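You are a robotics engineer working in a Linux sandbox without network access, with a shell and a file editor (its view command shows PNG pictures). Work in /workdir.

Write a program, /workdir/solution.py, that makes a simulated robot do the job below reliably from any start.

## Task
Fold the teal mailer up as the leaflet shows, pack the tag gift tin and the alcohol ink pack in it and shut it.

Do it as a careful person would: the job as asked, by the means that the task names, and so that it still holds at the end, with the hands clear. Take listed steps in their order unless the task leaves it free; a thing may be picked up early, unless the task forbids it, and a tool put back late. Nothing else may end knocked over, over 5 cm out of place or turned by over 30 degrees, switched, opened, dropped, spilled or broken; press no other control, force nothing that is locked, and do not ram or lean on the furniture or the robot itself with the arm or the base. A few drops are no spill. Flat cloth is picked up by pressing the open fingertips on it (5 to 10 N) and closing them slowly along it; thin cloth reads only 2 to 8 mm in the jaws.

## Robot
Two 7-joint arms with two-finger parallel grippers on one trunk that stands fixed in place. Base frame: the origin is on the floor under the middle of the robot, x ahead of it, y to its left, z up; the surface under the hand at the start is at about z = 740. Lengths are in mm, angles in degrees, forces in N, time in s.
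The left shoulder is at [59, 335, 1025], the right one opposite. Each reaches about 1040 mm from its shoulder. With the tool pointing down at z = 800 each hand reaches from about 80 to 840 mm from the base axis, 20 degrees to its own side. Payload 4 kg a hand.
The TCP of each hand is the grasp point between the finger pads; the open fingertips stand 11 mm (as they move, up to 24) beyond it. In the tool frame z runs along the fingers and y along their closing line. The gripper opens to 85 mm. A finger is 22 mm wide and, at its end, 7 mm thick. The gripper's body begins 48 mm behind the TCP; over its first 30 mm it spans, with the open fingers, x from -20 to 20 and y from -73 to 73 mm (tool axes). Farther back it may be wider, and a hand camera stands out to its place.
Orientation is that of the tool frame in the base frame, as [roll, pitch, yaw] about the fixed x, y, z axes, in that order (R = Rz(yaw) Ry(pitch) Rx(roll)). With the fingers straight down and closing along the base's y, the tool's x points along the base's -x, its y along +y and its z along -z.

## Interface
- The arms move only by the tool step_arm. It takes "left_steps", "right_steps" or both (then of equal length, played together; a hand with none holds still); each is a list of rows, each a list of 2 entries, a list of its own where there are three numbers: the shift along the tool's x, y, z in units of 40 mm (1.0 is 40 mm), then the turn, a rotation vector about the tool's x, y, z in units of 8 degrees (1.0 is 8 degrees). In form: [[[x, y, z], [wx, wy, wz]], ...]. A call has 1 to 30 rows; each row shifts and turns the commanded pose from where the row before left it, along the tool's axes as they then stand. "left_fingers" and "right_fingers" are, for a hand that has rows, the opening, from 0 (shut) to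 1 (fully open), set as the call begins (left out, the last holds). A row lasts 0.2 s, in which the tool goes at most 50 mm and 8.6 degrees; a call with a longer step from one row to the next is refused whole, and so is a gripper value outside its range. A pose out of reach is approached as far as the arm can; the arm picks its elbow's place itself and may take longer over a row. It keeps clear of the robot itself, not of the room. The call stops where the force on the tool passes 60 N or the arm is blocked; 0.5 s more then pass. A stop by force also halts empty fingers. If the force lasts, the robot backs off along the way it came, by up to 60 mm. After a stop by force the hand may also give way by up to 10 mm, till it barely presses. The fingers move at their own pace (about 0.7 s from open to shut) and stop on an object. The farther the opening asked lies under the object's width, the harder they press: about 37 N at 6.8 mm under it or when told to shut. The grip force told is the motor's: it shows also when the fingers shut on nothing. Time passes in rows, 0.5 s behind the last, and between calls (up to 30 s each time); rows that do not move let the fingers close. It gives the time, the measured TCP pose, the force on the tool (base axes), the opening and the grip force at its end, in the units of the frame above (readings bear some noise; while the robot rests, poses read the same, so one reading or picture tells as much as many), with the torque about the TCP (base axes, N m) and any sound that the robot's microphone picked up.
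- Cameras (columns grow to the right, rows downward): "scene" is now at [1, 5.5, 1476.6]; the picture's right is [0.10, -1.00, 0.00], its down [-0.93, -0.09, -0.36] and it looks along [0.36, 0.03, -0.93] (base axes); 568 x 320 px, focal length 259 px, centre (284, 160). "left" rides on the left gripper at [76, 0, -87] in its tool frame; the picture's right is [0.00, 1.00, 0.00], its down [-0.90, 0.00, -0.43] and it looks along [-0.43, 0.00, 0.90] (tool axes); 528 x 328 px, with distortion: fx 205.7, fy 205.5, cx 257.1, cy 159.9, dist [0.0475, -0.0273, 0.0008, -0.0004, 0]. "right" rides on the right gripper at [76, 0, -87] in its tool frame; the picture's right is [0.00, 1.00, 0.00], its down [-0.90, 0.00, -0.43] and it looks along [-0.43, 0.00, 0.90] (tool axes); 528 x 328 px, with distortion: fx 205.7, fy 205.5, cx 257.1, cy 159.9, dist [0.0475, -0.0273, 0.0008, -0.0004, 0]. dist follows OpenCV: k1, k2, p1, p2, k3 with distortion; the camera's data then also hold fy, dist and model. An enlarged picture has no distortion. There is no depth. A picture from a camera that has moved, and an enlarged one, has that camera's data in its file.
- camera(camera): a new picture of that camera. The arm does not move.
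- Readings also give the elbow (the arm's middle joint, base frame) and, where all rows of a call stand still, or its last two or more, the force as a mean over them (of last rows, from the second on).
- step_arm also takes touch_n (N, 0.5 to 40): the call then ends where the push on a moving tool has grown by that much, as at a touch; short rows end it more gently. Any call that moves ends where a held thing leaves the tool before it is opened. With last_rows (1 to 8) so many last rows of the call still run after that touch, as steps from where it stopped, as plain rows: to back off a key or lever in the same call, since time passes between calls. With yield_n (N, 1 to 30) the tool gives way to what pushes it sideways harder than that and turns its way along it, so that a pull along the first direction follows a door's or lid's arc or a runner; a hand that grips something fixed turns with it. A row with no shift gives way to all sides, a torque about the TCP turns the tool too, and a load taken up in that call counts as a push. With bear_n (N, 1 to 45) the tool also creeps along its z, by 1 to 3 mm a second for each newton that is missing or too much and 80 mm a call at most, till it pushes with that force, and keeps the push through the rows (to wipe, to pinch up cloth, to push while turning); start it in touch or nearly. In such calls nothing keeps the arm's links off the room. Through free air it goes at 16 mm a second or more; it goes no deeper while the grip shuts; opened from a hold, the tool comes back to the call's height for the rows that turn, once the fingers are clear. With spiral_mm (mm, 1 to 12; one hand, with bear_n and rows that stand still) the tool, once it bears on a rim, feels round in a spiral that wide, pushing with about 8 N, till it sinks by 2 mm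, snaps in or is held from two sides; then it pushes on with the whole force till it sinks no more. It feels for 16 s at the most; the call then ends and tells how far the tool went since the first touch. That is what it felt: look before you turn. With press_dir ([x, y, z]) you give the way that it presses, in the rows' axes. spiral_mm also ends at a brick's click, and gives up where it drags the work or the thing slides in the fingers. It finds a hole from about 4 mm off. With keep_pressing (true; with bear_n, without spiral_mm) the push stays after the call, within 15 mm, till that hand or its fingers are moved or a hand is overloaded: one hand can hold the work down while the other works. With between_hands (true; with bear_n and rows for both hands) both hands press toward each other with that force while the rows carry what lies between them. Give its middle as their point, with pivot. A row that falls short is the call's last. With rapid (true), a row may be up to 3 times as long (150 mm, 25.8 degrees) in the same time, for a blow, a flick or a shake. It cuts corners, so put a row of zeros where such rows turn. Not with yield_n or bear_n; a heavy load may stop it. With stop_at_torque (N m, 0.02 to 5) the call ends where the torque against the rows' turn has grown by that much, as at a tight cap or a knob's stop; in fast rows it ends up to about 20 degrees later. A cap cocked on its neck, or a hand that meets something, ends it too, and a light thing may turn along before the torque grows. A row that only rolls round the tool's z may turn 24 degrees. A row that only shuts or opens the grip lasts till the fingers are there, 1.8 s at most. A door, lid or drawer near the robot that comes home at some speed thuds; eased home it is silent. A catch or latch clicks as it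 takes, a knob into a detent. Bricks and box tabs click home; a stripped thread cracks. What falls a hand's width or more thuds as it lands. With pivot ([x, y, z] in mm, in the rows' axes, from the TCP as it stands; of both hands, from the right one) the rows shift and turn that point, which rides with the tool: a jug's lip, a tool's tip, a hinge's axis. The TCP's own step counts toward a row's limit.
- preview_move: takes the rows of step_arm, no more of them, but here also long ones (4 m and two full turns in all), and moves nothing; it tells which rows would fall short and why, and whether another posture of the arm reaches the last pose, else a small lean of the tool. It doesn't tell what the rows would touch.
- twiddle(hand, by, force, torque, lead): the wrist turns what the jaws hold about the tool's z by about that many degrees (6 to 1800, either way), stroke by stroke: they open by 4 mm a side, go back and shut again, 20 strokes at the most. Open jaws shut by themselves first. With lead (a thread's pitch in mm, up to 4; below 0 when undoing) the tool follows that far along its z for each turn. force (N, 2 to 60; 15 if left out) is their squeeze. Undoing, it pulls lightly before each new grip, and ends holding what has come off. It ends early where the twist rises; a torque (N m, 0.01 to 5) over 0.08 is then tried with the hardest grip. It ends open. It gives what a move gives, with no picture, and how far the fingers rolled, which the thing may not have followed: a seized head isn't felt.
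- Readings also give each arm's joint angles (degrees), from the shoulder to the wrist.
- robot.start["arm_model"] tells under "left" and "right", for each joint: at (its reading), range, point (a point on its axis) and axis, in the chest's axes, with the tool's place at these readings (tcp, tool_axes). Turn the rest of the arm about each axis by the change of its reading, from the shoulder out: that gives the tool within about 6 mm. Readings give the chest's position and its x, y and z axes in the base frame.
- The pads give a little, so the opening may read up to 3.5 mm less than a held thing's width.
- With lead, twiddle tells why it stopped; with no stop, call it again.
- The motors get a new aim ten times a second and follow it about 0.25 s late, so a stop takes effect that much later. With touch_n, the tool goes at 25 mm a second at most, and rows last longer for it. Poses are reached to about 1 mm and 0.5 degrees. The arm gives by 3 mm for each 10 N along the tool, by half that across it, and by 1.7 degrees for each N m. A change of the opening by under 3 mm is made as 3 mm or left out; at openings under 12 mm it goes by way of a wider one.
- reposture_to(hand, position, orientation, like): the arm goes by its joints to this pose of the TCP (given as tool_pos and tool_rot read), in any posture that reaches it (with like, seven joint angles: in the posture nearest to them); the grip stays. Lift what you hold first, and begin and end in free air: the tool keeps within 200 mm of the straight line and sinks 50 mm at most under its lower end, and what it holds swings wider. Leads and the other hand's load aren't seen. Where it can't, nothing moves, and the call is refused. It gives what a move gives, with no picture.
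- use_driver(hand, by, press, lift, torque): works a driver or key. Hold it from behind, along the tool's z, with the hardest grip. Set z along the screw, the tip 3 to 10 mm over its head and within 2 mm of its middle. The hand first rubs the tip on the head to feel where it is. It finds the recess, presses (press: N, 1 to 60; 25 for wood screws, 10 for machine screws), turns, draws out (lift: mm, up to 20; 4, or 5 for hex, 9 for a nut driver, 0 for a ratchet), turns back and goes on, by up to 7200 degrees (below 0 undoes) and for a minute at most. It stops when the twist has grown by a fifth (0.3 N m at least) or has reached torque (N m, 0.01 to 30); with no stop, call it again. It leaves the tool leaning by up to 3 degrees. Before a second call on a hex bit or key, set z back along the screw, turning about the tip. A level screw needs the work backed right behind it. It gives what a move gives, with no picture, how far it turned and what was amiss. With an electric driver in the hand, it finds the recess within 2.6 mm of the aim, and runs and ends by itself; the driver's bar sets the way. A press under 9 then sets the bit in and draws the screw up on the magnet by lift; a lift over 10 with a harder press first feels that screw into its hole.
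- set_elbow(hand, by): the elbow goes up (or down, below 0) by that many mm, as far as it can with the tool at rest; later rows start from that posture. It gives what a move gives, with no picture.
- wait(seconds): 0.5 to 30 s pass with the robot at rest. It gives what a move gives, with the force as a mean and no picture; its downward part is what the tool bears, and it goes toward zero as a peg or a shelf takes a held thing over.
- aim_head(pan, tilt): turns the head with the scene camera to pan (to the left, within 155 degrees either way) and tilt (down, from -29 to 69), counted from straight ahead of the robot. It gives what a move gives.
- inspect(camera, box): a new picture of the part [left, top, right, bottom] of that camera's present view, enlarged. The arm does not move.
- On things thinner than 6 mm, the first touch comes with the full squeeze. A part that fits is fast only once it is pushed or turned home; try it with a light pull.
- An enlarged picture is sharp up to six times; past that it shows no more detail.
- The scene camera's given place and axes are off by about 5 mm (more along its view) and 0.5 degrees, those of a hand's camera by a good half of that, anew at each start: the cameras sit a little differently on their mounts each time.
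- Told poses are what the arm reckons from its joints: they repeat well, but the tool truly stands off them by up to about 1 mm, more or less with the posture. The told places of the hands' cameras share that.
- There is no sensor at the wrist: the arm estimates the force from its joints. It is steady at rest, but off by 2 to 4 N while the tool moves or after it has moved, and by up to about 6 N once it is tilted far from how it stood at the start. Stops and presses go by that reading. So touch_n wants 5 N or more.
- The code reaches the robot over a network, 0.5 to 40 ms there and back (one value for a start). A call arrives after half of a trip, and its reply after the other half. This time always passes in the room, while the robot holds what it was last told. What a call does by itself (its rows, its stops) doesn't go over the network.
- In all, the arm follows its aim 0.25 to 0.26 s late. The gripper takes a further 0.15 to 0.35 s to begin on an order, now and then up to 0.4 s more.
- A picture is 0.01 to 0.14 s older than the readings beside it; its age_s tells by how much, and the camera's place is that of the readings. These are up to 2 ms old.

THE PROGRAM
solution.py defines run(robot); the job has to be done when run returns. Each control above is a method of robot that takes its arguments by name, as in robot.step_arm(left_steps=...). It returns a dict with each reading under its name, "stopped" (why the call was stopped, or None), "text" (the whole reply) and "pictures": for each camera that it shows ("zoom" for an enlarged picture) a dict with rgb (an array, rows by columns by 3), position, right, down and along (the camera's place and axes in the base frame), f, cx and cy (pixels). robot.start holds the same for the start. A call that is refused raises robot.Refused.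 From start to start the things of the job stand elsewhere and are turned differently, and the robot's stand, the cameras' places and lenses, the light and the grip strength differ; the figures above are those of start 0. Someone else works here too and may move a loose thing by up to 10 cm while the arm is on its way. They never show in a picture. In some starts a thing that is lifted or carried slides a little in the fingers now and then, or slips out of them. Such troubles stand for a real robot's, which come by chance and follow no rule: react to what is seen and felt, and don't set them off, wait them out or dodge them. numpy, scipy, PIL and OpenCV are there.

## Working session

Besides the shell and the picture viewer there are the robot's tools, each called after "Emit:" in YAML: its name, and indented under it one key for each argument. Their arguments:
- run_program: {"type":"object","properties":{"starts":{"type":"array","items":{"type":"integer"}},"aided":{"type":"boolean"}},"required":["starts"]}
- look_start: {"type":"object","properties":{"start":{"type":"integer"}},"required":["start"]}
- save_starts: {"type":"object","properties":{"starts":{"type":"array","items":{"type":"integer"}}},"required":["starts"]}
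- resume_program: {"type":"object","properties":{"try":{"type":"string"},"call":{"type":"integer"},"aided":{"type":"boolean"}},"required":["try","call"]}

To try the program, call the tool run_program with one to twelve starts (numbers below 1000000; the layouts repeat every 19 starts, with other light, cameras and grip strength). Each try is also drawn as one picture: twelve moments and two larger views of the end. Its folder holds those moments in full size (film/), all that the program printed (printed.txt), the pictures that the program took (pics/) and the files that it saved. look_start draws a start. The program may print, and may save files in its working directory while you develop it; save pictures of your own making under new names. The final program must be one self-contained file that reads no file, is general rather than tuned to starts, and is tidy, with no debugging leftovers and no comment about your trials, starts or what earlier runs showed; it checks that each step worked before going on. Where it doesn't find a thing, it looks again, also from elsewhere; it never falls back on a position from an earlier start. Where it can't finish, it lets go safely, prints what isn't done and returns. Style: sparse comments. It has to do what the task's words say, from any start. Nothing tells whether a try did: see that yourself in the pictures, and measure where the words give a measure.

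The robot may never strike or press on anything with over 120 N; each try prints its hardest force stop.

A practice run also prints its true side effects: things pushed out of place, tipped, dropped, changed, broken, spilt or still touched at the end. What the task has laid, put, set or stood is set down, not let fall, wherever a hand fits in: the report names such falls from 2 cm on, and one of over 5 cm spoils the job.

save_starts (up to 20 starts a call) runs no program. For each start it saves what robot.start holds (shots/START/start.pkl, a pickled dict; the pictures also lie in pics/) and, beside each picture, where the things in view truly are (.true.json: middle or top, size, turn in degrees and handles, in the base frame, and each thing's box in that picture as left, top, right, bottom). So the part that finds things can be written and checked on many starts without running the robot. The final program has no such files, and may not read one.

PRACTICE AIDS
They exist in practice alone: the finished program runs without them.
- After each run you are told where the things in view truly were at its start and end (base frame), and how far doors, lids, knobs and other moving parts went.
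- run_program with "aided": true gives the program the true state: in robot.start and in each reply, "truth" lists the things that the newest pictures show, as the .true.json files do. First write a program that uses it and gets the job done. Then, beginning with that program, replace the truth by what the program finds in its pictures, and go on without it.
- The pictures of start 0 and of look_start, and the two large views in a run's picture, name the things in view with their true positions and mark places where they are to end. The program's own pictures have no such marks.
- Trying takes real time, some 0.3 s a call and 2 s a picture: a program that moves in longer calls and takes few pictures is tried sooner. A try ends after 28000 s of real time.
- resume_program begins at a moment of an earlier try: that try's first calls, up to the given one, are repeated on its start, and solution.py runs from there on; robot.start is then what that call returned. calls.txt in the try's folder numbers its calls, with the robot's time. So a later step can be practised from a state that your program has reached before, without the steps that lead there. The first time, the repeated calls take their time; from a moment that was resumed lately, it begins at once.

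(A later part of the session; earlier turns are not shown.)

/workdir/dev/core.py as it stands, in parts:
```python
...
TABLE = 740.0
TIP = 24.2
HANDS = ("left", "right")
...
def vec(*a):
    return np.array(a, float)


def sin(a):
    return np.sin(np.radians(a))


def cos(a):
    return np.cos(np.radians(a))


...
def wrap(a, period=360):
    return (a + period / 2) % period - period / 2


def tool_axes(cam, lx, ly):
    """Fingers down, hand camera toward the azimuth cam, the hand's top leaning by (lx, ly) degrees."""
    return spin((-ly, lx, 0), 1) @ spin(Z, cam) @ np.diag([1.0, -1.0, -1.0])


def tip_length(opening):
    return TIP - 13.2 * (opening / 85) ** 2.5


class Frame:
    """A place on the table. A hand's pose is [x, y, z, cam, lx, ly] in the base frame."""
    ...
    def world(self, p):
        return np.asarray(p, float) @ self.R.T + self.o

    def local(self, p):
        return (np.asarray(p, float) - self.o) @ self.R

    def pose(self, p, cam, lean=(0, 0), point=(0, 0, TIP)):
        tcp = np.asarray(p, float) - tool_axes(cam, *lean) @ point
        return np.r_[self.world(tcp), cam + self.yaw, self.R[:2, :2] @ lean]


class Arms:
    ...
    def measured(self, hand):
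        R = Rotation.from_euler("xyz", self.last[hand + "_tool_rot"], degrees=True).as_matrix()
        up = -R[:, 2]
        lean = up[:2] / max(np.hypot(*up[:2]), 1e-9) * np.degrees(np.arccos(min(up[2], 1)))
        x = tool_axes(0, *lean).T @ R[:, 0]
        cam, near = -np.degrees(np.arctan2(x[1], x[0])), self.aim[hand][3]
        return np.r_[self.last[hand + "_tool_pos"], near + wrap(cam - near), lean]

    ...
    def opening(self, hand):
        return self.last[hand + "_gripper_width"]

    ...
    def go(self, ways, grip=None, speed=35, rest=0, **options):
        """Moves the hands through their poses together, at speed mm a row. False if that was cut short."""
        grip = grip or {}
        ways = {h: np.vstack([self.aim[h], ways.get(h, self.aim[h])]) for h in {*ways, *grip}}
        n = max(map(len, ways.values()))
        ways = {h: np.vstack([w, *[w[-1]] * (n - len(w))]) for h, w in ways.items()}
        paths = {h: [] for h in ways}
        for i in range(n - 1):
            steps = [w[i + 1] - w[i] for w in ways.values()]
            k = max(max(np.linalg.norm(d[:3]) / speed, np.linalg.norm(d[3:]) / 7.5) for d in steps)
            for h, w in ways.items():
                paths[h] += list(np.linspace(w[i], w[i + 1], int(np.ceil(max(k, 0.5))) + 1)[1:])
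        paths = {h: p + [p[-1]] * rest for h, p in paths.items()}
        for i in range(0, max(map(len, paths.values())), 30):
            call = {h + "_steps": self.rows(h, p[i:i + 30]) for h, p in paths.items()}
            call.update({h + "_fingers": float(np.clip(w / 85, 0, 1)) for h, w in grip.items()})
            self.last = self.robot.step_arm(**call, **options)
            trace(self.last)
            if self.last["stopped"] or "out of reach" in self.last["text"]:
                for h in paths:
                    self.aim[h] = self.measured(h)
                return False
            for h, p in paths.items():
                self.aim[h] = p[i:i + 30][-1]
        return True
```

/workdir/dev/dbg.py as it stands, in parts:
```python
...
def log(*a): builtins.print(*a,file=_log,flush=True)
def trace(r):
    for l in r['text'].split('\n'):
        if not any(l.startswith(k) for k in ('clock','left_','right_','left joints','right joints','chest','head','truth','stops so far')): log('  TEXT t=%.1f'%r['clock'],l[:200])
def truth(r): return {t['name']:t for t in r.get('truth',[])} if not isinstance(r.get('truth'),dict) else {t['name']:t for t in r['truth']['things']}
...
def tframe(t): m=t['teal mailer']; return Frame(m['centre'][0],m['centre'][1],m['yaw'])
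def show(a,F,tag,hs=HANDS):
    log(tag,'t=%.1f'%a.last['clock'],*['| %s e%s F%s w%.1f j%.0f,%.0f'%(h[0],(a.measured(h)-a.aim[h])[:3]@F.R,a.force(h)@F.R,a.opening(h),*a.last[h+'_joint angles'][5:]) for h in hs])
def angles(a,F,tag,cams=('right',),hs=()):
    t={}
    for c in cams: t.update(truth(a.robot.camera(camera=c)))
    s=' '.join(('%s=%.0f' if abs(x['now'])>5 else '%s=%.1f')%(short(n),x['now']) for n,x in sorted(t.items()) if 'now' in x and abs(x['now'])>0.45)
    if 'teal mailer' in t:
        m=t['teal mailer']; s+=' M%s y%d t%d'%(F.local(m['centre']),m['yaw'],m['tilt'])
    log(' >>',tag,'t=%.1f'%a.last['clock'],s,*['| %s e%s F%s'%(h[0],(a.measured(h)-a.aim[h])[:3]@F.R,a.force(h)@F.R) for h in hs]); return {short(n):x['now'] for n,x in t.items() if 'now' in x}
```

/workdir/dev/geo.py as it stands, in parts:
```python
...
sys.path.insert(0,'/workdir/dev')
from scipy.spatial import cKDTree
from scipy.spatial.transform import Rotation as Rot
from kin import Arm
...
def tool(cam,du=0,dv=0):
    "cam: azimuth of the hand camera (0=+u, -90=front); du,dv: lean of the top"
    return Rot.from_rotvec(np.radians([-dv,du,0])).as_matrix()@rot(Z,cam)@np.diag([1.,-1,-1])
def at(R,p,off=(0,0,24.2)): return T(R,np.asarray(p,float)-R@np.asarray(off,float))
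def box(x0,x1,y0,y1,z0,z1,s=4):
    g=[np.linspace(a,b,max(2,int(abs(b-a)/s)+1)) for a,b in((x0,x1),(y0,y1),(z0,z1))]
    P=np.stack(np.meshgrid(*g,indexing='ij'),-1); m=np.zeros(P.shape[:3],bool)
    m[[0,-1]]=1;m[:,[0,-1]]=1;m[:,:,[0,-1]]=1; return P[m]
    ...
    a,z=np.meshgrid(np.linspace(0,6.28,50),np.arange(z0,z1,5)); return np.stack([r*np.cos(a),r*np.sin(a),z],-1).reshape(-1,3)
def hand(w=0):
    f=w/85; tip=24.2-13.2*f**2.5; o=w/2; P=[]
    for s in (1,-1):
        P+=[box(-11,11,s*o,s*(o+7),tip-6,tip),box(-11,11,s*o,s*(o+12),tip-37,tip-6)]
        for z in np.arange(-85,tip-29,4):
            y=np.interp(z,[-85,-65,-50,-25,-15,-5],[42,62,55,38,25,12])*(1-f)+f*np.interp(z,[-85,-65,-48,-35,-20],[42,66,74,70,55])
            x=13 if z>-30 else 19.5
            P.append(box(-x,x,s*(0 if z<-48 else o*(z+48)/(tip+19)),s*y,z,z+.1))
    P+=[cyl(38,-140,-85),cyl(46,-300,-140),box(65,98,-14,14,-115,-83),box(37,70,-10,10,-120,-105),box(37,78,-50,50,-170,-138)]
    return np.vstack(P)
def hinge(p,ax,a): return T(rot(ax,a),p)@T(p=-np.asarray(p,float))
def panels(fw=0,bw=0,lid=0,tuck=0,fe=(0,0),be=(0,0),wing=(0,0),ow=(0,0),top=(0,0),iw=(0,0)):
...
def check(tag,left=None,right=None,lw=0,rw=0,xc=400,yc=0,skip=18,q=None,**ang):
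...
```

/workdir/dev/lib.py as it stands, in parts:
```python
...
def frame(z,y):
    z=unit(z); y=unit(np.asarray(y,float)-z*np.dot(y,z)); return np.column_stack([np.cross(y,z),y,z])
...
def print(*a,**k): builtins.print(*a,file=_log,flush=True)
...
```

```bash
cd /workdir; dev/g <<'E'
def edge(h,d,L,a,lat): return np.asarray(h,float)+np.asarray(d)*L*np.cos(np.radians(a))+Z*L*np.sin(np.radians(a))+lat
Hd=hp((0,35),90,-15,15)
for a,du,dv in((0,0,0),(42,0,0),(14,0,-12),(90,10,0),(140,15,-5),(140,20,0)):
    check('front a%d'%a,Hd,at(tool(-90,du,dv),edge((0,-56.5,0),-Y,60,a,X*30),(-11,0,24)),fw=a)
Hd=hp((-10,0),-90,-15,0)
check('tuck',Hd,at(tool(-90),(0,297,0),(11,0,24)),fw=77)
check('tuck',Hd,at(tool(-90),(0,270,90),(11,0,24)),fw=77,lid=30)
for c in (180,-90,0):
  Hd=hp((-162,-10),c,-30,0)
  check('hold',Hd,fw=77,bw=140,lid=10)
Hd=hp((-162,-10),180,-30,0)
for c in (-90,-270):
  s=11 if c==-90 else -11
  for a,r,dv in((8,235,15),(40,225,25),(70,215,15),(90,150,25),(90,100,25),(115,100,10),(140,100,0)):
    check('back c%d a%d'%(c,a),Hd,at(tool(c,0,dv),edge((0,56.5,0),Y,r,a,-X*40)+2*A(0,np.sin(np.radians(a)),-np.cos(np.radians(a))),(s,0,24)),fw=77,bw=a)
E
```

```text
front a0 | l base 17 bw 24 tbl 19 ik 0 j6 49 j7 -9 wr[ 510.   79. 1058.] | r fw 16 Rfe 50 tbl 19 ik 0 j6 38 j7 71 wr[ 273.  -30. 1074.] | hh 110
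front a42 | l base 17 bw 24 tbl 19 ik 0 j6 49 j7 -9 wr[ 510.   79. 1058.] | r fw 11 Rfe 47 tbl 59 ik 0 j6 44 j7 80 wr[ 288.  -30. 1114.] | hh 100
front a14 | l base 17 bw 24 tbl 19 ik 0 j6 49 j7 -9 wr[ 510.   79. 1058.] | r fw 13 Rfe 48 tbl 29 ik 0 j6 39 j7 48 wr[ 205.  -30. 1078.] | hh 129
front a90 | l base 17 bw 24 tbl 19 ik 0 j6 49 j7 -9 wr[ 510.   79. 1058.] | r fw 7 Rfe 37 tbl 77 ik 0 j6 37 j7 90 wr[ 333.  -88. 1128.] | hh 67
front a140 | l base 17 fw 23 tbl 19 ik 0 j6 49 j7 -9 wr[ 510.   79. 1058.] | r fw 10 Rfe 33 tbl 52 ik 0 j6 26 j7 84 wr[ 350. -116. 1099.] | hh 30
front a140 | l base 17 fw 23 tbl 19 ik 0 j6 49 j7 -9 wr[ 510.   79. 1058.] | r fw 8 Rfe 28 tbl 52 ik 0 j6 25 j7 97 wr[ 379. -144. 1092.] | hh 26
tuck | l base 17 fw 36 tbl 20 ik 0 j6 25 j7 103 wr[ 400.   90. 1067.] | r tuck 16 lid 64 tbl 19 ik 0 j6 88 j7 146 wr[ 708.   -0. 1074.] | hh 148
tuck | l base 17 fw 36 tbl 20 ik 0 j6 25 j7 103 wr[ 400.   90. 1067.] | r tuck 21 lid 72 tbl 109 ik 0 j6 91 j7 141 wr[ 681.   -0. 1164.] | hh 139
hold | l Liw 17 Ltop 17 tbl 19 ik 0 j6 15 j7 -41 wr[ 390.  319. 1037.]
hold | l Lwing 11 Liw 14 tbl 17 ik 0 j6 13 j7 135 wr[ 390.  323. 1035.]
hold | l Liw 17 Ltop 17 tbl 19 ik 0 j6 10 j7 77 wr[ 390.  319. 1037.]
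back c-90 a8 | l Liw 17 Ltop 17 tbl 19 ik 0 j6 15 j7 -41 wr[ 390.  319. 1037.] | r tuck 13 lid 65 tbl 43 ik 526 j6 117 j7 -175 wr[691.  -5. 835.] | hh 194
back c-90 a40 | l Liw 17 Ltop 17 tbl 19 ik 0 j6 15 j7 -41 wr[ 390.  319. 1037.] | r tuck 3 lid 63 tbl 151 ik 481 j6 117 j7 -175 wr[688.  35. 911.] | hh 154
back c-90 a70 | l Liw 17 Ltop 17 tbl 19 ik 0 j6 15 j7 -41 wr[ 390.  319. 1037.] | r tuck 0 lid 54 tbl 214 ik 0 j6 109 j7 135 wr[ 629.   40. 1261.] | hh 188
back c-90 a90 | l Liw 17 Ltop 17 tbl 19 ik 0 j6 15 j7 -41 wr[ 390.  319. 1037.] | r lid 9 tuck 11 tbl 158 ik 0 j6 100 j7 129 wr[ 610.   40. 1188.] | hh 133
back c-90 a90 | l Liw 17 Ltop 17 tbl 19 ik 0 j6 15 j7 -41 wr[ 390.  319. 1037.] | r tuck 0 lid 9 tbl 108 ik 0 j6 95 j7 127 wr[ 610.   40. 1138.] | hh 116
back c-90 a115 | l Liw 17 Ltop 17 tbl 19 ik 0 j6 15 j7 -41 wr[ 390.  319. 1037.] | r tuck 0 lid 11 tbl 106 ik 0 j6 73 j7 112 wr[ 485.   40. 1158.] | hh 92
back c-90 a140 | l Liw 17 Ltop 17 tbl 19 ik 0 j6 15 j7 -41 wr[ 390.  319. 1037.] | r lid 14 tuck 26 tbl 85 ik 0 j6 59 j7 97 wr[ 392.   40. 1139.] | hh 80
back c-270 a8 | l Liw 17 Ltop 17 tbl 19 ik 0 j6 15 j7 -41 wr[ 390.  319. 1037.] | r tuck 13 lid 65 tbl 43 ik 480 j6 117 j7 -24 wr[665.  35. 822.] | hh 180
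back c-270 a40 | l Liw 17 Ltop 17 tbl 19 ik 0 j6 15 j7 -41 wr[ 390.  319. 1037.] | r tuck 3 lid 63 tbl 151 ik 379 j6 117 j7 -28 wr[667.  68. 906.] | hh 137
back c-270 a70 | l Liw 17 Ltop 17 tbl 19 ik 0 j6 15 j7 -41 wr[ 390.  319. 1037.] | r tuck 0 lid 54 tbl 214 ik 0 j6 107 j7 -37 wr[ 629.   40. 1261.] | hh 188
back c-270 a90 | l Liw 17 Ltop 17 tbl 19 ik 0 j6 15 j7 -41 wr[ 390.  319. 1037.] | r lid 9 tuck 11 tbl 158 ik 0 j6 99 j7 -37 wr[ 610.   40. 1188.] | hh 133
back c-270 a90 | l Liw 17 Ltop 17 tbl 19 ik 0 j6 15 j7 -41 wr[ 390.  319. 1037.] | r lid 9 Lwing 17 tbl 108 ik 0 j6 92 j7 -35 wr[ 610.   40. 1138.] | hh 116
back c-270 a115 | l Liw 17 Ltop 17 tbl 19 ik 0 j6 15 j7 -41 wr[ 390.  319. 1037.] | r lid 11 Lwing 26 tbl 106 ik 0 j6 66 j7 -41 wr[ 485.   40. 1158.] | hh 92
back c-270 a140 | l Liw 17 Ltop 17 tbl 19 ik 0 j6 15 j7 -41 wr[ 390.  319. 1037.] | r lid 14 Lwing 33 tbl 85 ik 0 j6 48 j7 -52 wr[ 392.   40. 1139.] | hh 80
```

```bash
cd /workdir; cat > dev/job.py <<'E'


CARD = 2.7
HALF = CARD / 2
SIDE = {"left": -1, "right": 1}
OTHER = {"left": "right", "right": "left"}


def azimuth(hand, cam):
    """cam is given for the right hand; the left hand gets its mirror image."""
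    return cam if hand == "right" else -180 - cam


def lowest(cam, lean):
    R = tool_axes(cam, *lean)
    return vec(-11 * np.clip(30 * R[2, 0], -1, 1), -7 * np.clip(30 * R[2, 1], -1, 1), TIP)


def leading(cam, way, opening=0):
    """The fingertips' edge that leads when the hand moves the given way."""
    x, y, _ = np.round(way @ tool_axes(cam, 0, 0))
    return vec(11 * x, (7 + opening / 2) * y, tip_length(opening))


class Job:
    def __init__(self, robot):
        self.robot, self.arms = robot, Arms(robot)
        self.box = None

    def go(self, hand, poses, grip=None, **options):
        return self.arms.go({hand: poses}, None if grip is None else {hand: grip}, **options)

    def shifted(self, hand, by):
        return self.arms.aim[hand] + np.r_[self.box.R @ by, 0, 0, 0]

    def force(self, hand):
        return self.arms.force(hand) @ self.box.R

    def lag(self, hand):
        return (self.arms.measured(hand) - self.arms.aim[hand])[:3] @ self.box.R

    def rise(self, hand, z):
        if self.arms.aim[hand][2] < TABLE + TIP + z:
            self.go(hand, self.shifted(hand, Z * (TABLE + TIP + z - self.arms.aim[hand][2])))

    def hold(self, hand, place, cam, lean, force=(0, 0, 20), height=110):
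        """Pins the card to the table with the shut fingers."""
        p, point = vec(*place, CARD), lowest(cam, lean)
        up = -tool_axes(0, *lean)[:, 2]
        self.go(hand, [self.box.pose(p + h * up, cam, lean, point) for h in (height, 8)], 0)
        tare = self.force(hand)
        self.go(hand, self.box.pose(p - 4 * Z, cam, lean, point), speed=5)
        for _ in range(3):
            miss = self.force(hand) - tare - force
            if np.abs(miss).max() > 2.5:
                self.go(hand, self.shifted(hand, np.clip(miss / (2.6, 2.6, 3.5), -4, 4)), speed=4)
        show(self.arms, self.box, 'hold', [hand])

    def let_go(self, hand, height=110):
        up = -tool_axes(*self.arms.aim[hand][3:])[:, 2]
        self.go(hand, [self.arms.aim[hand] + np.r_[h * up, 0, 0, 0] for h in (14, height)])

    def at_edge(self, hinge, out, length, angle, cam, lean=(0, 0), over=0):
        """The pose that meets a flap's edge at that angle, the fingertips reaching past it by over."""
        along, inner = out * cos(angle) + Z * sin(angle), Z * cos(angle) - out * sin(angle)
        down = tool_axes(cam, *lean)[:, 2]
        p = hinge + length * along - HALF * inner + over * (down if down @ inner < 0 else -along)
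        return self.box.pose(p, cam, lean, leading(cam, -out))

    def pry(self, hand, hinge, out, length, cam, push, top, rows):
        """Lifts a flat flap by the friction of the fingertips against its edge."""
        start = self.at_edge(hinge, out, length + 5, 0, cam)
        self.go(hand, [start + vec(0, 0, h, 0, 0, 0) for h in (50, 5)], 0)
        tare = self.force(hand)
        self.go(hand, start - vec(0, 0, 2, 0, 0, 0), speed=3)
        hinge = hinge + Z * (self.arms.measured(hand)[2] - start[2])
        self.go(hand, self.at_edge(hinge - 0.6 * Z, out, length - 4, 0, cam), speed=3)
        felt = (self.force(hand) - tare) @ out
        depth = 4 + np.clip((push - felt) / 1.8, -2, 7)
        log('  pry felt %.1f lag %.1f depth %.1f' % (felt, self.lag(hand) @ out, depth))
        arc = [self.at_edge(hinge - 0.6 * Z * (a == 0), out, length - depth, a, cam) for a in np.r_[0, np.linspace(0, top, rows + 1)]]
        self.go(hand, arc, speed=40)
        angles(self.arms, self.box, 'pried', [hand], [hand])
        self.go(hand, self.at_edge(hinge, out, length + 14, top, cam), speed=12)

    def locate(self, cams=('left', 'right', 'scene')):
        for c in cams:
            t = truth(self.robot.camera(camera=c))
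            if 'teal mailer' in t:
                self.box = tframe(t)
                return

    def fold_front(self):
        self.arms.go({"right": self.box.pose((60, -140, 150), -90), "left": self.box.pose((-50, 40, 150), 90, (-15, 15))},
                     {"left": 0, "right": 0})
        self.hold("left", (10, 35), 90, (-15, 15), (0, 4, 24))
        hinge = vec(30, -56.5, HALF)
        for i in range(5):
            self.pry("right", hinge, -Y, 68.5, -90, 12, 42, 6)
            t = angles(self.arms, self.box, 'free')
            self.locate(['right'])
            if t.get('FW', 0) > 8:
                break
        else:
            raise SystemExit
        B = lambda a, L=68.5: self.at_edge(hinge, -Y, L, a, -90, (np.interp(a, [60, 130], [0, 16]), np.interp(a, [14, 40, 90], [-12, -20, 0])), np.interp(a, [14, 30], [9, 12]))
        self.go("right", [B(25, 85), B(14, 80), B(14)], speed=15)
        self.go("right", [B(a) for a in np.linspace(14, 120, 12)], speed=20); angles(self.arms, self.box, '120', hs=['right'])
        for top in (130, 140, 150):
            self.go("right", [B(top)], speed=20); angles(self.arms, self.box, top, hs=['right'])
        self.go("right", [B(a) for a in np.linspace(150, 50, 10)], speed=20); angles(self.arms, self.box, 'rest')
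        self.go("right", [B(a) for a in np.linspace(50, 145, 10)], speed=20); self.robot.wait(seconds=15); angles(self.arms, self.box, 'dwell')
        self.go("right", [B(a) for a in np.linspace(150, 50, 10)], speed=20); angles(self.arms, self.box, 'rest')
        self.rise("right", 130)
        self.let_go("left", 130)

    def fold_back(self):
        self.arms.go({"right": self.box.pose((60, 250, 150), -90), "left": self.box.pose((-50, 0, 150), -90, (-15, 0))})
        self.locate()
        self.hold("left", (0, 10), -90, (-15, 0), (0, -2, 20))
        for i in range(4):
            self.pry("right", vec(0, 125.4, HALF), Y, 171.6, -90, 8, 32, 8)
            t = angles(self.arms, self.box, 'free')
            if t.get('LID', 0) > 4:
                break
        else:
            raise SystemExit
        self.let_go("left", 120)
        self.locate()
        self.go("left", self.box.pose((-200, -10, 130), 180, (-30, 0)))
        self.hold("left", (-160, -10), 180, (-30, 0), (0, 0, 20))
        hinge = vec(-45, 56.5, HALF)
        B = lambda a, L=None: self.at_edge(hinge, Y, L or np.interp(a, [4, 12, 30], [237, 234, 232]), a, -90, (0, 0), np.interp(a, [4, 12, 80, 100, 115, 135], [14, 16, 16, 45, 80, 110]))
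        self.go("right", [B(20, 262), B(4, 248), B(4)], speed=15)
        cur = 4
        for top in (30, 60, 90, 115, 135, 145):
            self.go("right", [B(a) for a in np.linspace(cur, top, 6)[1:]], speed=25); t = angles(self.arms, self.box, top, hs=['right']); cur = top
            if top == 30 and t.get('LID', 0) < 8: raise SystemExit
        self.go("right", [B(a) for a in np.linspace(145, 70, 8)] + [B(70, 280)], speed=25)
        self.let_go("left", 130)
        angles(self.arms, self.box, 'rest', ['scene', 'right'])
E
cat > dev/r.py <<'E'

def run(robot):
    j=Job(robot); j.locate(['scene','left','right'])
    try:
        for s in STEPS: log('==',s); eval('j.'+s)
    except SystemExit: log('ABORT')
E
cat > dev/mk <<'E'
#!/bin/bash
cd /workdir/dev; (cat core.py dbg.py job.py r.py; python3 -c "import sys; print('STEPS=',sys.argv[1:])" "$@") > ../solution.py
E
dev/mk 'fold_front()' 'fold_back()'
```

```text
(no output)
```

Emit:
run_program:
  starts: [10]
  aided: true

```text
start 10: the program ran to its end; ended at 103 s after 76 calls; force stops 1, the hardest at 61 N; side effects: order mailer is still touched; picture: runs/021_start10/film.png
truly, at the start (base frame, mm): teal mailer middle [390.0, 22.0, 741.0], turned -80.0 degrees; tag gift tin middle [386.0, 327.0, 748.0], turned -40.0 degrees; teal mailer inside top [393.0, 23.0, 743.0], turned -80.0 degrees; alcohol ink pack middle [401.0, -374.0, 754.0], turned -28.0 degrees; teal mailer left back ear middle [458.0, 151.0, 741.0], turned to 0.0 degrees (shut 90.0, open 0.0); teal mailer left lid wing middle [549.0, 159.0, 741.0], turned to 0.0 degrees (shut 90.0, open 0.0); teal mailer left inner wall middle [355.0, 222.0, 741.0], turned to 0.0 degrees (shut 90.0, open 0.0); teal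 mailer left wall top middle [361.0, 186.0, 741.0], turned to 0.0 degrees (shut 90.0, open 0.0); teal mailer left outer wall middle [368.0, 148.0, 741.0], turned to -0.0 degrees (shut 90.0, open 0.0); teal mailer right inner wall middle [424.0, -178.0, 741.0], turned to 0.0 degrees (shut 90.0, open 0.0); teal mailer right wall top middle [418.0, -141.0, 741.0], turned to 0.0 degrees (shut 90.0, open 0.0); teal mailer right back ear middle [498.0, -76.0, 741.0], turned to 0.0 degrees (shut 90.0, open 0.0); teal mailer back wall middle [479.0, 38.0, 741.0], turned to -0.0 degrees (shut 90.0, open 0.0); teal mailer lid middle [567.0, 53.0, 741.0], turned to -0.0 degrees (shut 90.0, open 0.0); teal mailer right outer wall middle [411.0, -104.0, 741.0], turned to -0.0 degrees (shut 90.0, open 0.0); teal mailer right lid wing middle [586.0, -53.0, 741.0], turned to 0.0 degrees (shut 90.0, open 0.0)
truly, at the end (base frame, mm): teal mailer middle [390.0, 23.0, 741.0], turned -79.0 degrees; tag gift tin middle [386.0, 327.0, 748.0], turned -40.0 degrees; teal mailer inside top [394.0, 24.0, 743.0], turned -79.0 degrees; teal mailer front wall middle [331.0, 12.0, 776.0], turned to 84.0 degrees (shut 90.0, open 0.0); teal mailer back wall middle [479.0, 40.0, 742.0], turned to 0.1 degrees (shut 90.0, open 0.0); teal mailer tuck flap middle [651.0, 72.0, 741.0], turned to 0.0 degrees (shut 90.0, open 0.0); teal mailer lid middle [567.0, 56.0, 742.0], turned to -0.1 degrees (shut 90.0, open 0.0); teal mailer left outer wall middle [366.0, 149.0, 742.0], turned to 0.0 degrees (shut 90.0, open 0.0); teal mailer right outer wall middle [413.0, -103.0, 742.0], turned to 0.0 degrees (shut 90.0, open 0.0); teal mailer left front ear middle [307.0, 125.0, 774.0], turned to -5.7 degrees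 (shut 90.0, open 0.0); teal mailer right front ear middle [349.0, -102.0, 774.0], turned to -5.7 degrees (shut 90.0, open 0.0); teal mailer left back ear middle [457.0, 152.0, 742.0], turned to 0.0 degrees (shut 90.0, open 0.0); teal mailer right back ear middle [499.0, -74.0, 742.0], turned to 0.0 degrees (shut 90.0, open 0.0); teal mailer left lid wing middle [547.0, 162.0, 742.0], turned to 0.1 degrees (shut 90.0, open 0.0); teal mailer right lid wing middle [587.0, -50.0, 742.0], turned to 0.0 degrees (shut 90.0, open 0.0); teal mailer left wall top middle [359.0, 186.0, 742.0], turned to -0.0 degrees (shut 90.0, open 0.0)
truly, parts that move: teal mailer left back ear turns from 90 (shut) to 0 (open) degrees: 0 at the start, 0 to 0 on the way, 0 at the end; teal mailer left lid wing turns from 90 (shut) to 0 (open) degrees: 0 at the start, 0 to 0.1 on the way, 0.1 at the end; teal mailer left inner wall turns from 90 (shut) to 0 (open) degrees: 0 at the start, 0 to 0 on the way, 0 at the end; teal mailer left wall top turns from 90 (shut) to 0 (open) degrees: 0 at the start, 0 to 0 on the way, -0 at the end; teal mailer left outer wall turns from 90 (shut) to 0 (open) degrees: -0 at the start, -0 to -0 on the way, 0 at the end; teal mailer right inner wall turns from 90 (shut) to 0 (open) degrees: 0 at the start, 0 to 0 on the way, -0 at the end; teal mailer right wall top turns from 90 (shut) to 0 (open) degrees: 0 at the start, 0 to 0 on the way, -0 at the end; teal mailer right back ear turns from 90 (shut) to 0 (open) degrees: 0 at the start, 0 to 0 on the way, 0 at the end
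```

```bash
cd /workdir; dev/lg
```

```text
== fold_front()
hold t=10.7 | l e[2.1 2.7 10.7] F[-2.6 2. 19.9] w0.0 j41,-9
 pry felt 8.8 lag 3.9 depth 5.8
 >> pried t=16.8 FW=0.8 M[0.2 1. 1. ] y-80 t0 | r e[-0. 0.7 0.4] F[-0.2 -0.9 -1. ]
 >> free t=17.7 FW=0.8 M[0.2 1. 1. ] y-80 t0
 pry felt 8.4 lag 3.6 depth 6.0
 >> pried t=23.5 FW=39 M[0. 0. 1.] y-79 t0 | r e[1.1 -5.6 0.3] F[1.5 -10. 3.1]
 >> free t=24.5 FW=14 M[0. 0. 1.] y-79 t0
 >> 120 t=29.2 FW=119 M[0. 0. 1.] y-79 t0 | r e[0.6 -0.8 1. ] F[-0.2 -3.6 1.1]
 >> 130 t=30.0 FW=129 M[0. 0. 1.] y-79 t0 | r e[0.7 -0.7 1.3] F[0.2 -3.3 0.5]
 >> 140 t=30.7 FW=137 LFE=-3.9 RFE=-3.9 M[0. 0. 1.] y-79 t0 | r e[0.9 -1.2 2.2] F[1.3 -5. 4.4]
 >> 150 t=31.4 FW=144 LFE=-17 RFE=-17 M[0. 0. 1.] y-79 t0 | r e[0.8 -2.7 5.3] F[2.5 -7.1 11.1]
 >> rest t=34.0 FW=74 LFE=-6 RFE=-6 M[0. 0. 1.] y-79 t0
 >> dwell t=36.6 FW=142 LFE=-17 RFE=-17 M[0. 0. 1.] y-79 t0
 >> rest t=55.0 FW=84 LFE=-6 RFE=-6 M[0. 0. 1.] y-79 t0
== fold_back()
 TEXT t=61.6 stopped in row 17 (left hand): the arm was blocked (hand on the other arm); the commanded pose is now the measured one
 TEXT t=64.4 stopped in row 12 (left hand): the force on the tool passed its limit at 61 N (the readings are from after the stop) (hand on the other arm); the commanded pose is now the measured one
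hold t=72.4 | l e[0.1 3.7 9.1] F[-0.9 0.1 18.5] w0.0 j13,114
 pry felt 15.9 lag -46.4 depth 2.0
 >> pried t=80.5 FW=84 LFE=-6 RFE=-6 M[0. 0. 1.] y-79 t0 | r e[-7.2 -52.9 -23. ] F[0.6 1.1 -0.5]
 >> free t=81.4 FW=84 LFE=-6 RFE=-6 M[0. 0. 1.] y-79 t0
 pry felt 15.9 lag -46.9 depth 2.0
 >> pried t=87.7 FW=84 LFE=-6 RFE=-6 M[0. 0. 1.] y-79 t0 | r e[-7.3 -52.9 -22.8] F[0. 0.6 0.6]
 >> free t=88.7 FW=84 LFE=-6 RFE=-6 M[0. 0. 1.] y-79 t0
 pry felt 17.3 lag -46.4 depth 2.0
 >> pried t=95.0 FW=84 LFE=-6 RFE=-6 M[0. 0. 1.] y-79 t0 | r e[-7.1 -52.7 -23.4] F[0.8 1.1 -0.6]
 >> free t=95.9 FW=84 LFE=-6 RFE=-6 M[0. 0. 1.] y-79 t0
 pry felt 15.8 lag -47.3 depth 2.0
 >> pried t=102.1 FW=84 LFE=-6 RFE=-6 M[0. 0. 1.] y-79 t0 | r e[-7.2 -52.6 -22.9] F[0.7 0.8 -1.9]
 >> free t=103.1 FW=84 LFE=-6 RFE=-6 M[0. 0. 1.] y-79 t0
ABORT
```

```bash
cd /workdir; python3 - <<'E'
s=open('dev/core.py').read()
s=s.replace("            self.last = self.robot.step_arm(**call, **options)\n            trace(self.last)\n","            watch(self, {h: p[i:i + 30] for h, p in paths.items()}, grip)\n            self.last = self.robot.step_arm(**call, **options)\n            trace(self.last)\n")
s=s.replace("""                for h in paths:
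                    self.aim[h] = self.measured(h)
                return False""","""                for h in paths:
                    self.aim[h] = self.measured(h)
                raise SystemExit""")
open('dev/core.py','w').write(s)
g=open('dev/geo.py').read()
hand=g[g.index('def box('):g.index('def hinge(')].replace('def box(','def _box(').replace('box(','_box(').replace('__box','_box').replace('def hand(','def _hand(')
open('dev/dbg.py','a').write('''from scipy.spatial import cKDTree
'''+hand+'''_HC={}
def watch(a,paths,grip):
    n=max(map(len,paths.values())); best=(1e9,0)
    for i in sorted({*range(0,n,2),n-1}):
        P=[]
        for h in HANDS:
            w=int(round(grip.get(h,a.opening(h))/17))*17
            if w not in _HC: _HC[w]=_hand(w)[::3]
            q=paths[h][i] if h in paths else a.aim[h]; P.append(_HC[w]@tool_axes(*q[3:]).T+q[:3])
        if np.linalg.norm(P[0].mean(0)-P[1].mean(0))<330: best=min(best,(cKDTree(P[0]).query(P[1],distance_upper_bound=25)[0].min(),i))
    if best[0]<20: log('  NEAR t=%.1f hands %.0f mm at row %d/%d'%(a.last['clock'],*best,n))
''')
s=open('dev/job.py').read()
s=s.replace("    def hold(self",'''    def stand_by(self, left=-90, right=-90, z=140):
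        """Takes both hands out to their own sides and turns them there."""
        for hand in HANDS:
            self.arms.aim[hand] = self.arms.measured(hand)
        cams = {"left": left, "right": right}
        ways = {}
        for hand in HANDS:
            now, goal = self.arms.aim[hand], self.box.pose((SIDE[hand] * 260, -30, z), cams[hand])
            high = max(now[2], goal[2])
            ways[hand] = [np.r_[now[:2], high, now[3:]], np.r_[goal[:2], high, now[3], 0, 0], goal]
        self.arms.go(ways, {"left": 0, "right": 0}, speed=45)

    def hold(self''')
s=s.replace('''        self.arms.go({"right": self.box.pose((60, -140, 150), -90), "left": self.box.pose((-50, 40, 150), 90, (-15, 15))},
                     {"left": 0, "right": 0})
''','''        self.stand_by(left=90)
''')
s=s.replace('''        self.arms.go({"right": self.box.pose((60, 250, 150), -90), "left": self.box.pose((-50, 0, 150), -90, (-15, 0))})
''','''        self.stand_by()
        self.go("right", self.box.pose((120, 250, 140), -90))
''')
a=s.index('        self.go("right", [B(a) for a in np.linspace(14, 120, 12)]'); b=s.index('        self.rise("right", 130)')
s=s[:a]+'''        self.go("right", [B(a) for a in np.linspace(14, 140, 14)], speed=20); angles(self.arms, self.box, 'top', hs=['right'])
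        self.robot.wait(seconds=30)
        self.go("right", [B(a) for a in np.linspace(140, 60, 10)], speed=20); angles(self.arms, self.box, 'rest')
'''+s[b:]
s=s.replace('''self.go("left", self.box.pose((-200, -10, 130), 180, (-30, 0)))''','''self.go("left", [self.box.pose((-260, -10, 130), c, (-10, 0)) for c in (-90, 180)])''')
s=s.replace('''        self.go("right", [B(a) for a in np.linspace(145, 70, 8)]''','''        self.robot.wait(seconds=30)
        self.go("right", [B(a) for a in np.linspace(145, 70, 8)]''')
open('dev/job.py','w').write(s)
E
dev/mk 'fold_front()' 'fold_back()'
```

```text
(no output)
```

Emit:
run_program:
  starts: [10]
  aided: true

```text
start 10: the program ran to its end; ended at 81 s after 34 calls; force stops 0; side effects: order mailer is still touched; picture: runs/022_start10/film.png
truly, at the start (base frame, mm): teal mailer middle [390.0, 22.0, 741.0], turned -80.0 degrees; tag gift tin middle [386.0, 327.0, 748.0], turned -40.0 degrees; teal mailer inside top [393.0, 23.0, 743.0], turned -80.0 degrees; alcohol ink pack middle [401.0, -374.0, 754.0], turned -28.0 degrees; teal mailer left back ear middle [458.0, 151.0, 741.0], turned to 0.0 degrees (shut 90.0, open 0.0); teal mailer left lid wing middle [549.0, 159.0, 741.0], turned to 0.0 degrees (shut 90.0, open 0.0); teal mailer left inner wall middle [355.0, 222.0, 741.0], turned to 0.0 degrees (shut 90.0, open 0.0); teal mailer left wall top middle [361.0, 186.0, 741.0], turned to 0.0 degrees (shut 90.0, open 0.0); teal mailer left outer wall middle [368.0, 148.0, 741.0], turned to -0.0 degrees (shut 90.0, open 0.0); teal mailer right inner wall middle [424.0, -178.0, 741.0], turned to 0.0 degrees (shut 90.0, open 0.0); teal mailer right wall top middle [418.0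, -141.0, 741.0], turned to 0.0 degrees (shut 90.0, open 0.0); teal mailer right back ear middle [498.0, -76.0, 741.0], turned to 0.0 degrees (shut 90.0, open 0.0); teal mailer back wall middle [479.0, 38.0, 741.0], turned to -0.0 degrees (shut 90.0, open 0.0); teal mailer lid middle [567.0, 53.0, 741.0], turned to -0.0 degrees (shut 90.0, open 0.0); teal mailer right outer wall middle [411.0, -104.0, 741.0], turned to -0.0 degrees (shut 90.0, open 0.0); teal mailer right lid wing middle [586.0, -53.0, 741.0], turned to 0.0 degrees (shut 90.0, open 0.0)
truly, at the end (base frame, mm): teal mailer middle [388.0, 23.0, 741.0], turned -80.0 degrees; tag gift tin middle [386.0, 327.0, 748.0], turned -40.0 degrees; teal mailer inside top [392.0, 24.0, 743.0], turned -80.0 degrees; teal mailer front wall middle [328.0, 13.0, 775.0], turned to 81.7 degrees (shut 90.0, open 0.0); teal mailer back wall middle [478.0, 39.0, 741.0], turned to 0.0 degrees (shut 90.0, open 0.0); teal mailer tuck flap middle [651.0, 69.0, 742.0], turned to 0.0 degrees (shut 90.0, open 0.0); teal mailer right outer wall middle [411.0, -103.0, 741.0], turned to 0.0 degrees (shut 90.0, open 0.0); teal mailer left outer wall middle [366.0, 149.0, 742.0], turned to 0.0 degrees (shut 90.0, open 0.0); teal mailer right front ear middle [348.0, -101.0, 774.0], turned to -1.0 degrees (shut 90.0, open 0.0); teal mailer left front ear middle [308.0, 126.0, 774.0], turned to -1.0 degrees (shut 90.0, open 0.0); teal mailer right back ear middle [497.0, -75.0, 742.0], turned to 0.0 degrees (shut 90.0, open 0.0); teal mailer left back ear middle [457.0, 152.0, 742.0], turned to 0.0 degrees (shut 90.0, open 0.0); teal mailer lid middle [566.0, 55.0, 742.0], turned to -0.0 degrees (shut 90.0, open 0.0); mailer leaflet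 middle [846.0, -23.0, 873.0], turned -107.0 degrees; teal mailer right wall top middle [417.0, -140.0, 742.0], turned to -0.0 degrees (shut 90.0, open 0.0); teal mailer right lid wing middle [585.0, -52.0, 742.0], turned to 0.0 degrees (shut 90.0, open 0.0)
truly, parts that move: teal mailer left back ear turns from 90 (shut) to 0 (open) degrees: 0 at the start, 0 to 0 on the way, 0 at the end; teal mailer left lid wing turns from 90 (shut) to 0 (open) degrees: 0 at the start, 0 to 0 on the way, 0 at the end; teal mailer left inner wall turns from 90 (shut) to 0 (open) degrees: 0 at the start, 0 to 0 on the way, -0 at the end; teal mailer left wall top turns from 90 (shut) to 0 (open) degrees: 0 at the start, 0 to 0 on the way, -0 at the end; teal mailer left outer wall turns from 90 (shut) to 0 (open) degrees: -0 at the start, -0 to -0 on the way, 0 at the end; teal mailer right inner wall turns from 90 (shut) to 0 (open) degrees: 0 at the start, 0 to 0 on the way, -0 at the end; teal mailer right wall top turns from 90 (shut) to 0 (open) degrees: 0 at the start, 0 to 0 on the way, -0 at the end; teal mailer right back ear turns from 90 (shut) to 0 (open) degrees: 0 at the start, 0 to 0 on the way, 0 at the end
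```

```bash
cd /workdir; dev/lg
```

```text
== fold_front()
hold t=14.6 | l e[2.4 3.8 11.6] F[-1.9 2.6 21.6] w0.0 j35,-38
 pry felt 5.9 lag 3.8 depth 7.4
 >> pried t=21.9 FW=37 M[0. 0. 1.] y-80 t0 | r e[0.6 -7.4 1.1] F[1.5 -12. 4.7]
 >> free t=22.8 FW=13 M[0. 0. 1.] y-80 t0
 >> top t=27.9 FW=137 LFE=-3.0 RFE=-3.0 M[0. 0. 1.] y-80 t0 | r e[-0.2 -1.1 3. ] F[3. -4. 4.6]
 >> rest t=60.9 FW=82 LFE=-1.0 RFE=-1.0 M[0. 0. 1.] y-80 t0
== fold_back()
hold t=79.4 | l e[2.1 1.4 7.8] F[-1.9 -2.2 19.2] w0.0 j16,99
 TEXT t=81.0 right hand out of reach, approached as far as the arm can: row 4 (row 4: joint 4 at its end (1 is at the shoulder); short by 12.0 mm and 0.0 degrees)
ABORT
```

```bash
cd /workdir; python3 - <<'E'
s=open('dev/job.py').read()
s=s.replace('''        self.stand_by(left=90)
''','''        self.stand_by()
        self.locate()
''')
s=s.replace('''self.hold("left", (10, 35), 90, (-15, 15), (0, 4, 24))''','''self.hold("left", (0, 25), -90, (-26, 0), (0, 4, 24))''')
s=s.replace("hinge = vec(30, -56.5, HALF)","hinge = vec(24, -56.5, HALF)")
s=s.replace('''        B = lambda a, L=68.5: self.at_edge(hinge, -Y, L, a, -90, (np.interp(a, [60, 130], [0, 16])''','''        hinge = hinge + 25 * X
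        B = lambda a, L=68.5: self.at_edge(hinge, -Y, L, a, -90, (np.interp(a, [14, 90], [0, 16])''')
s=s.replace('''self.hold("left", (0, 10), -90, (-15, 0), (0, -2, 20))''','''self.hold("left", (25, 10), -90, (-15, 0), (0, -2, 20))''').replace("vec(0, 125.4, HALF)","vec(35, 125.4, HALF)")
s=s.replace('''    def fold_front(self):''','''    def slide(self, goal, grips, force=12):
        """Presses two places of the blank and takes it to the goal."""
        start, table = self.box, Frame(0, 0, 0)
        leans = {h: (0, -10 * SIDE[h]) for h in HANDS}

        def poses(frame, z):
            return {h: table.pose(table.local(frame.world((*grips[h], CARD + z[h]))), -180, leans[h], lowest(-180, leans[h])) for h in HANDS}

        z = {h: 8 for h in HANDS}
        high = poses(start, {h: 90 for h in HANDS})
        self.arms.go({h: [high[h], p] for h, p in poses(start, z).items()}, {h: 0 for h in HANDS})
        tare = {h: self.arms.force(h)[2] for h in HANDS}
        z = {h: -3 for h in HANDS}
        self.arms.go(poses(start, z), speed=5)
        z = {h: z[h] + np.clip((self.arms.force(h)[2] - tare[h] - force) / 2.8, -4, 2) for h in HANDS}
        show(self.arms, table, 'press')
        turn = wrap(goal.yaw - start.yaw)
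        steps = [poses(Frame(*(start.o + s * (goal.o - start.o))[:2], start.yaw + s * turn), z) for s in np.linspace(0, 1, 2 + int(abs(turn) / 6))]
        self.arms.go({h: [p[h] for p in steps] for h in HANDS}, speed=10)
        show(self.arms, table, 'slid')
        self.arms.go({h: [self.arms.measured(h) + vec(0, 0, dz, 0, 0, 0) for dz in (3, 100)] for h in HANDS})
        self.locate()
        log('slide from', start.o, start.yaw, 'goal', goal.o, goal.yaw, 'got', self.box.o, self.box.yaw)

    def fold_front(self):''')
open('dev/job.py','w').write(s)
E
dev/mk 'fold_back()' 'stand_by()' "slide(Frame(410,0,-90),{'left':(-135,-10),'right':(135,-10)})" 'fold_front()'
```

```text
(no output)
```

Emit:
run_program:
  starts: [2]
  aided: true

```text
start 2: the program ran to its end; ended at 44 s after 37 calls; force stops 0; side effects: order mailer is still touched; picture: runs/023_start2/film.png
truly, at the start (base frame, mm): teal mailer middle [346.0, -35.0, 741.0], turned -89.0 degrees; tag gift tin middle [335.0, 317.0, 748.0], turned 138.0 degrees; teal mailer inside top [350.0, -35.0, 743.0], turned -89.0 degrees; alcohol ink pack middle [421.0, -365.0, 754.0], turned -41.0 degrees; teal mailer right back ear middle [437.0, -149.0, 741.0], turned to 0.0 degrees (shut 90.0, open 0.0); teal mailer right inner wall middle [348.0, -238.0, 741.0], turned to 0.0 degrees (shut 90.0, open 0.0); teal mailer right lid wing middle [528.0, -140.0, 741.0], turned to 0.0 degrees (shut 90.0, open 0.0); teal mailer right wall top middle [348.0, -200.0, 741.0], turned to 0.0 degrees (shut 90.0, open 0.0); teal mailer left back ear middle [435.0, 81.0, 741.0], turned to 0.0 degrees (shut 90.0, open 0.0); teal mailer right outer wall middle [348.0, -163.0, 741.0],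 turned to -0.0 degrees (shut 90.0, open 0.0); teal mailer left lid wing middle [525.0, 75.0, 741.0], turned to 0.0 degrees (shut 90.0, open 0.0); teal mailer left outer wall middle [345.0, 93.0, 741.0], turned to -0.0 degrees (shut 90.0, open 0.0); teal mailer left wall top middle [345.0, 131.0, 741.0], turned to 0.0 degrees (shut 90.0, open 0.0); teal mailer left inner wall middle [344.0, 169.0, 741.0], turned to 0.0 degrees (shut 90.0, open 0.0); teal mailer back wall middle [437.0, -34.0, 741.0], turned to -0.0 degrees (shut 90.0, open 0.0); teal mailer lid middle [527.0, -33.0, 741.0], turned to -0.0 degrees (shut 90.0, open 0.0)
truly, at the end (base frame, mm): teal mailer middle [346.0, -35.0, 741.0], turned -90.0 degrees; tag gift tin middle [335.0, 317.0, 748.0], turned 138.0 degrees; teal mailer inside top [350.0, -35.0, 743.0], turned -90.0 degrees; alcohol ink pack middle [421.0, -365.0, 754.0], turned -41.0 degrees; teal mailer back wall middle [437.0, -35.0, 741.0], turned to 0.0 degrees (shut 90.0, open 0.0); teal mailer right outer wall middle [347.0, -163.0, 741.0], turned to 0.0 degrees (shut 90.0, open 0.0); teal mailer front wall middle [256.0, -36.0, 742.0], turned to 0.0 degrees (shut 90.0, open 0.0); teal mailer tuck flap middle [612.0, -34.0, 751.0], turned to 0.5 degrees (shut 90.0, open 0.0); teal mailer right back ear middle [436.0, -150.0, 742.0], turned to 0.0 degrees (shut 90.0, open 0.0); teal mailer right front ear middle [257.0, -151.0, 742.0], turned to 0.0 degrees (shut 90.0, open 0.0); teal mailer right wall top middle [347.0, -201.0, 742.0], turned to -0.0 degrees (shut 90.0, open 0.0); teal mailer left outer wall middle [346.0, 93.0, 742.0], turned to 0.0 degrees (shut 90.0, open 0.0); teal mailer left back ear middle [435.0, 80.0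, 742.0], turned to 0.0 degrees (shut 90.0, open 0.0); teal mailer lid middle [527.0, -34.0, 745.0], turned to 3.9 degrees (shut 90.0, open 0.0); teal mailer left front ear middle [256.0, 79.0, 742.0], turned to 0.0 degrees (shut 90.0, open 0.0); teal mailer right inner wall middle [347.0, -238.0, 742.0], turned to -0.0 degrees (shut 90.0, open 0.0)
truly, parts that move: teal mailer right back ear turns from 90 (shut) to 0 (open) degrees: 0 at the start, 0 to 0 on the way, 0 at the end; teal mailer right inner wall turns from 90 (shut) to 0 (open) degrees: 0 at the start, 0 to 0 on the way, -0 at the end; teal mailer right lid wing turns from 90 (shut) to 0 (open) degrees: 0 at the start, 0 to 0.2 on the way, 0.2 at the end; teal mailer right wall top turns from 90 (shut) to 0 (open) degrees: 0 at the start, 0 to 0 on the way, -0 at the end; teal mailer left back ear turns from 90 (shut) to 0 (open) degrees: 0 at the start, 0 to 0 on the way, 0 at the end; teal mailer right outer wall turns from 90 (shut) to 0 (open) degrees: -0 at the start, -0 to -0 on the way, 0 at the end; teal mailer left lid wing turns from 90 (shut) to 0 (open) degrees: 0 at the start, 0 to 0 on the way, 0 at the end; teal mailer left outer wall turns from 90 (shut) to 0 (open) degrees: -0 at the start, -0 to -0 on the way, 0 at the end
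```

```bash
cd /workdir; dev/lg
```

```text
== fold_back()
hold t=11.9 | l e[2.5 1.4 9.4] F[-1.3 -2.7 16.7] w0.0 j18,108
 pry felt 10.3 lag 4.3 depth 2.7
 >> pried t=18.6 BW=5 LID=21 TF=9 M[0. 0. 1.] y-90 t0 | r e[0.9 4.6 2.3] F[0. 7.9 1.7]
 >> free t=20.2 LID=2.9 M[0. 0. 1.] y-90 t0
 pry felt 9.4 lag 3.9 depth 3.2
 >> pried t=26.7 BW=9 LID=20 TF=6 M[0. 0. 1.] y-90 t0 | r e[-0.3 3.5 0.9] F[-1.4 5.5 -0.3]
 >> free t=27.6 LID=3.2 TF=0.5 M[0. 0. 1.] y-90 t0
 pry felt 9.5 lag 3.8 depth 3.1
 >> pried t=34.8 BW=9 LID=20 TF=6 M[0. 0. 1.] y-90 t0 | r e[-0.7 3. -0.1] F[-1.4 5.4 0.6]
 >> free t=36.4 LID=3.5 TF=0.5 M[0. 0. 1.] y-90 t0
 pry felt 7.7 lag 4.0 depth 4.2
 >> pried t=42.9 BW=9 LID=21 TF=6 M[0. 0. 1.] y-90 t0 | r e[-0.2 3.2 0.8] F[-1.4 5.5 0.2]
 >> free t=43.8 LID=3.9 TF=0.5 M[0. 0. 1.] y-90 t0
ABORT
```

```bash
cd /workdir; sed -i 's/171.6, -90, 8, 32, 8)/171.6, -90, 8, 46, 10)/' dev/job.py; dev/mk 'fold_back()' 'stand_by()' "slide(Frame(410,0,-90),{'left':(-135,-10),'right':(135,-10)})" 'fold_front()'
```

```text
(no output)
```

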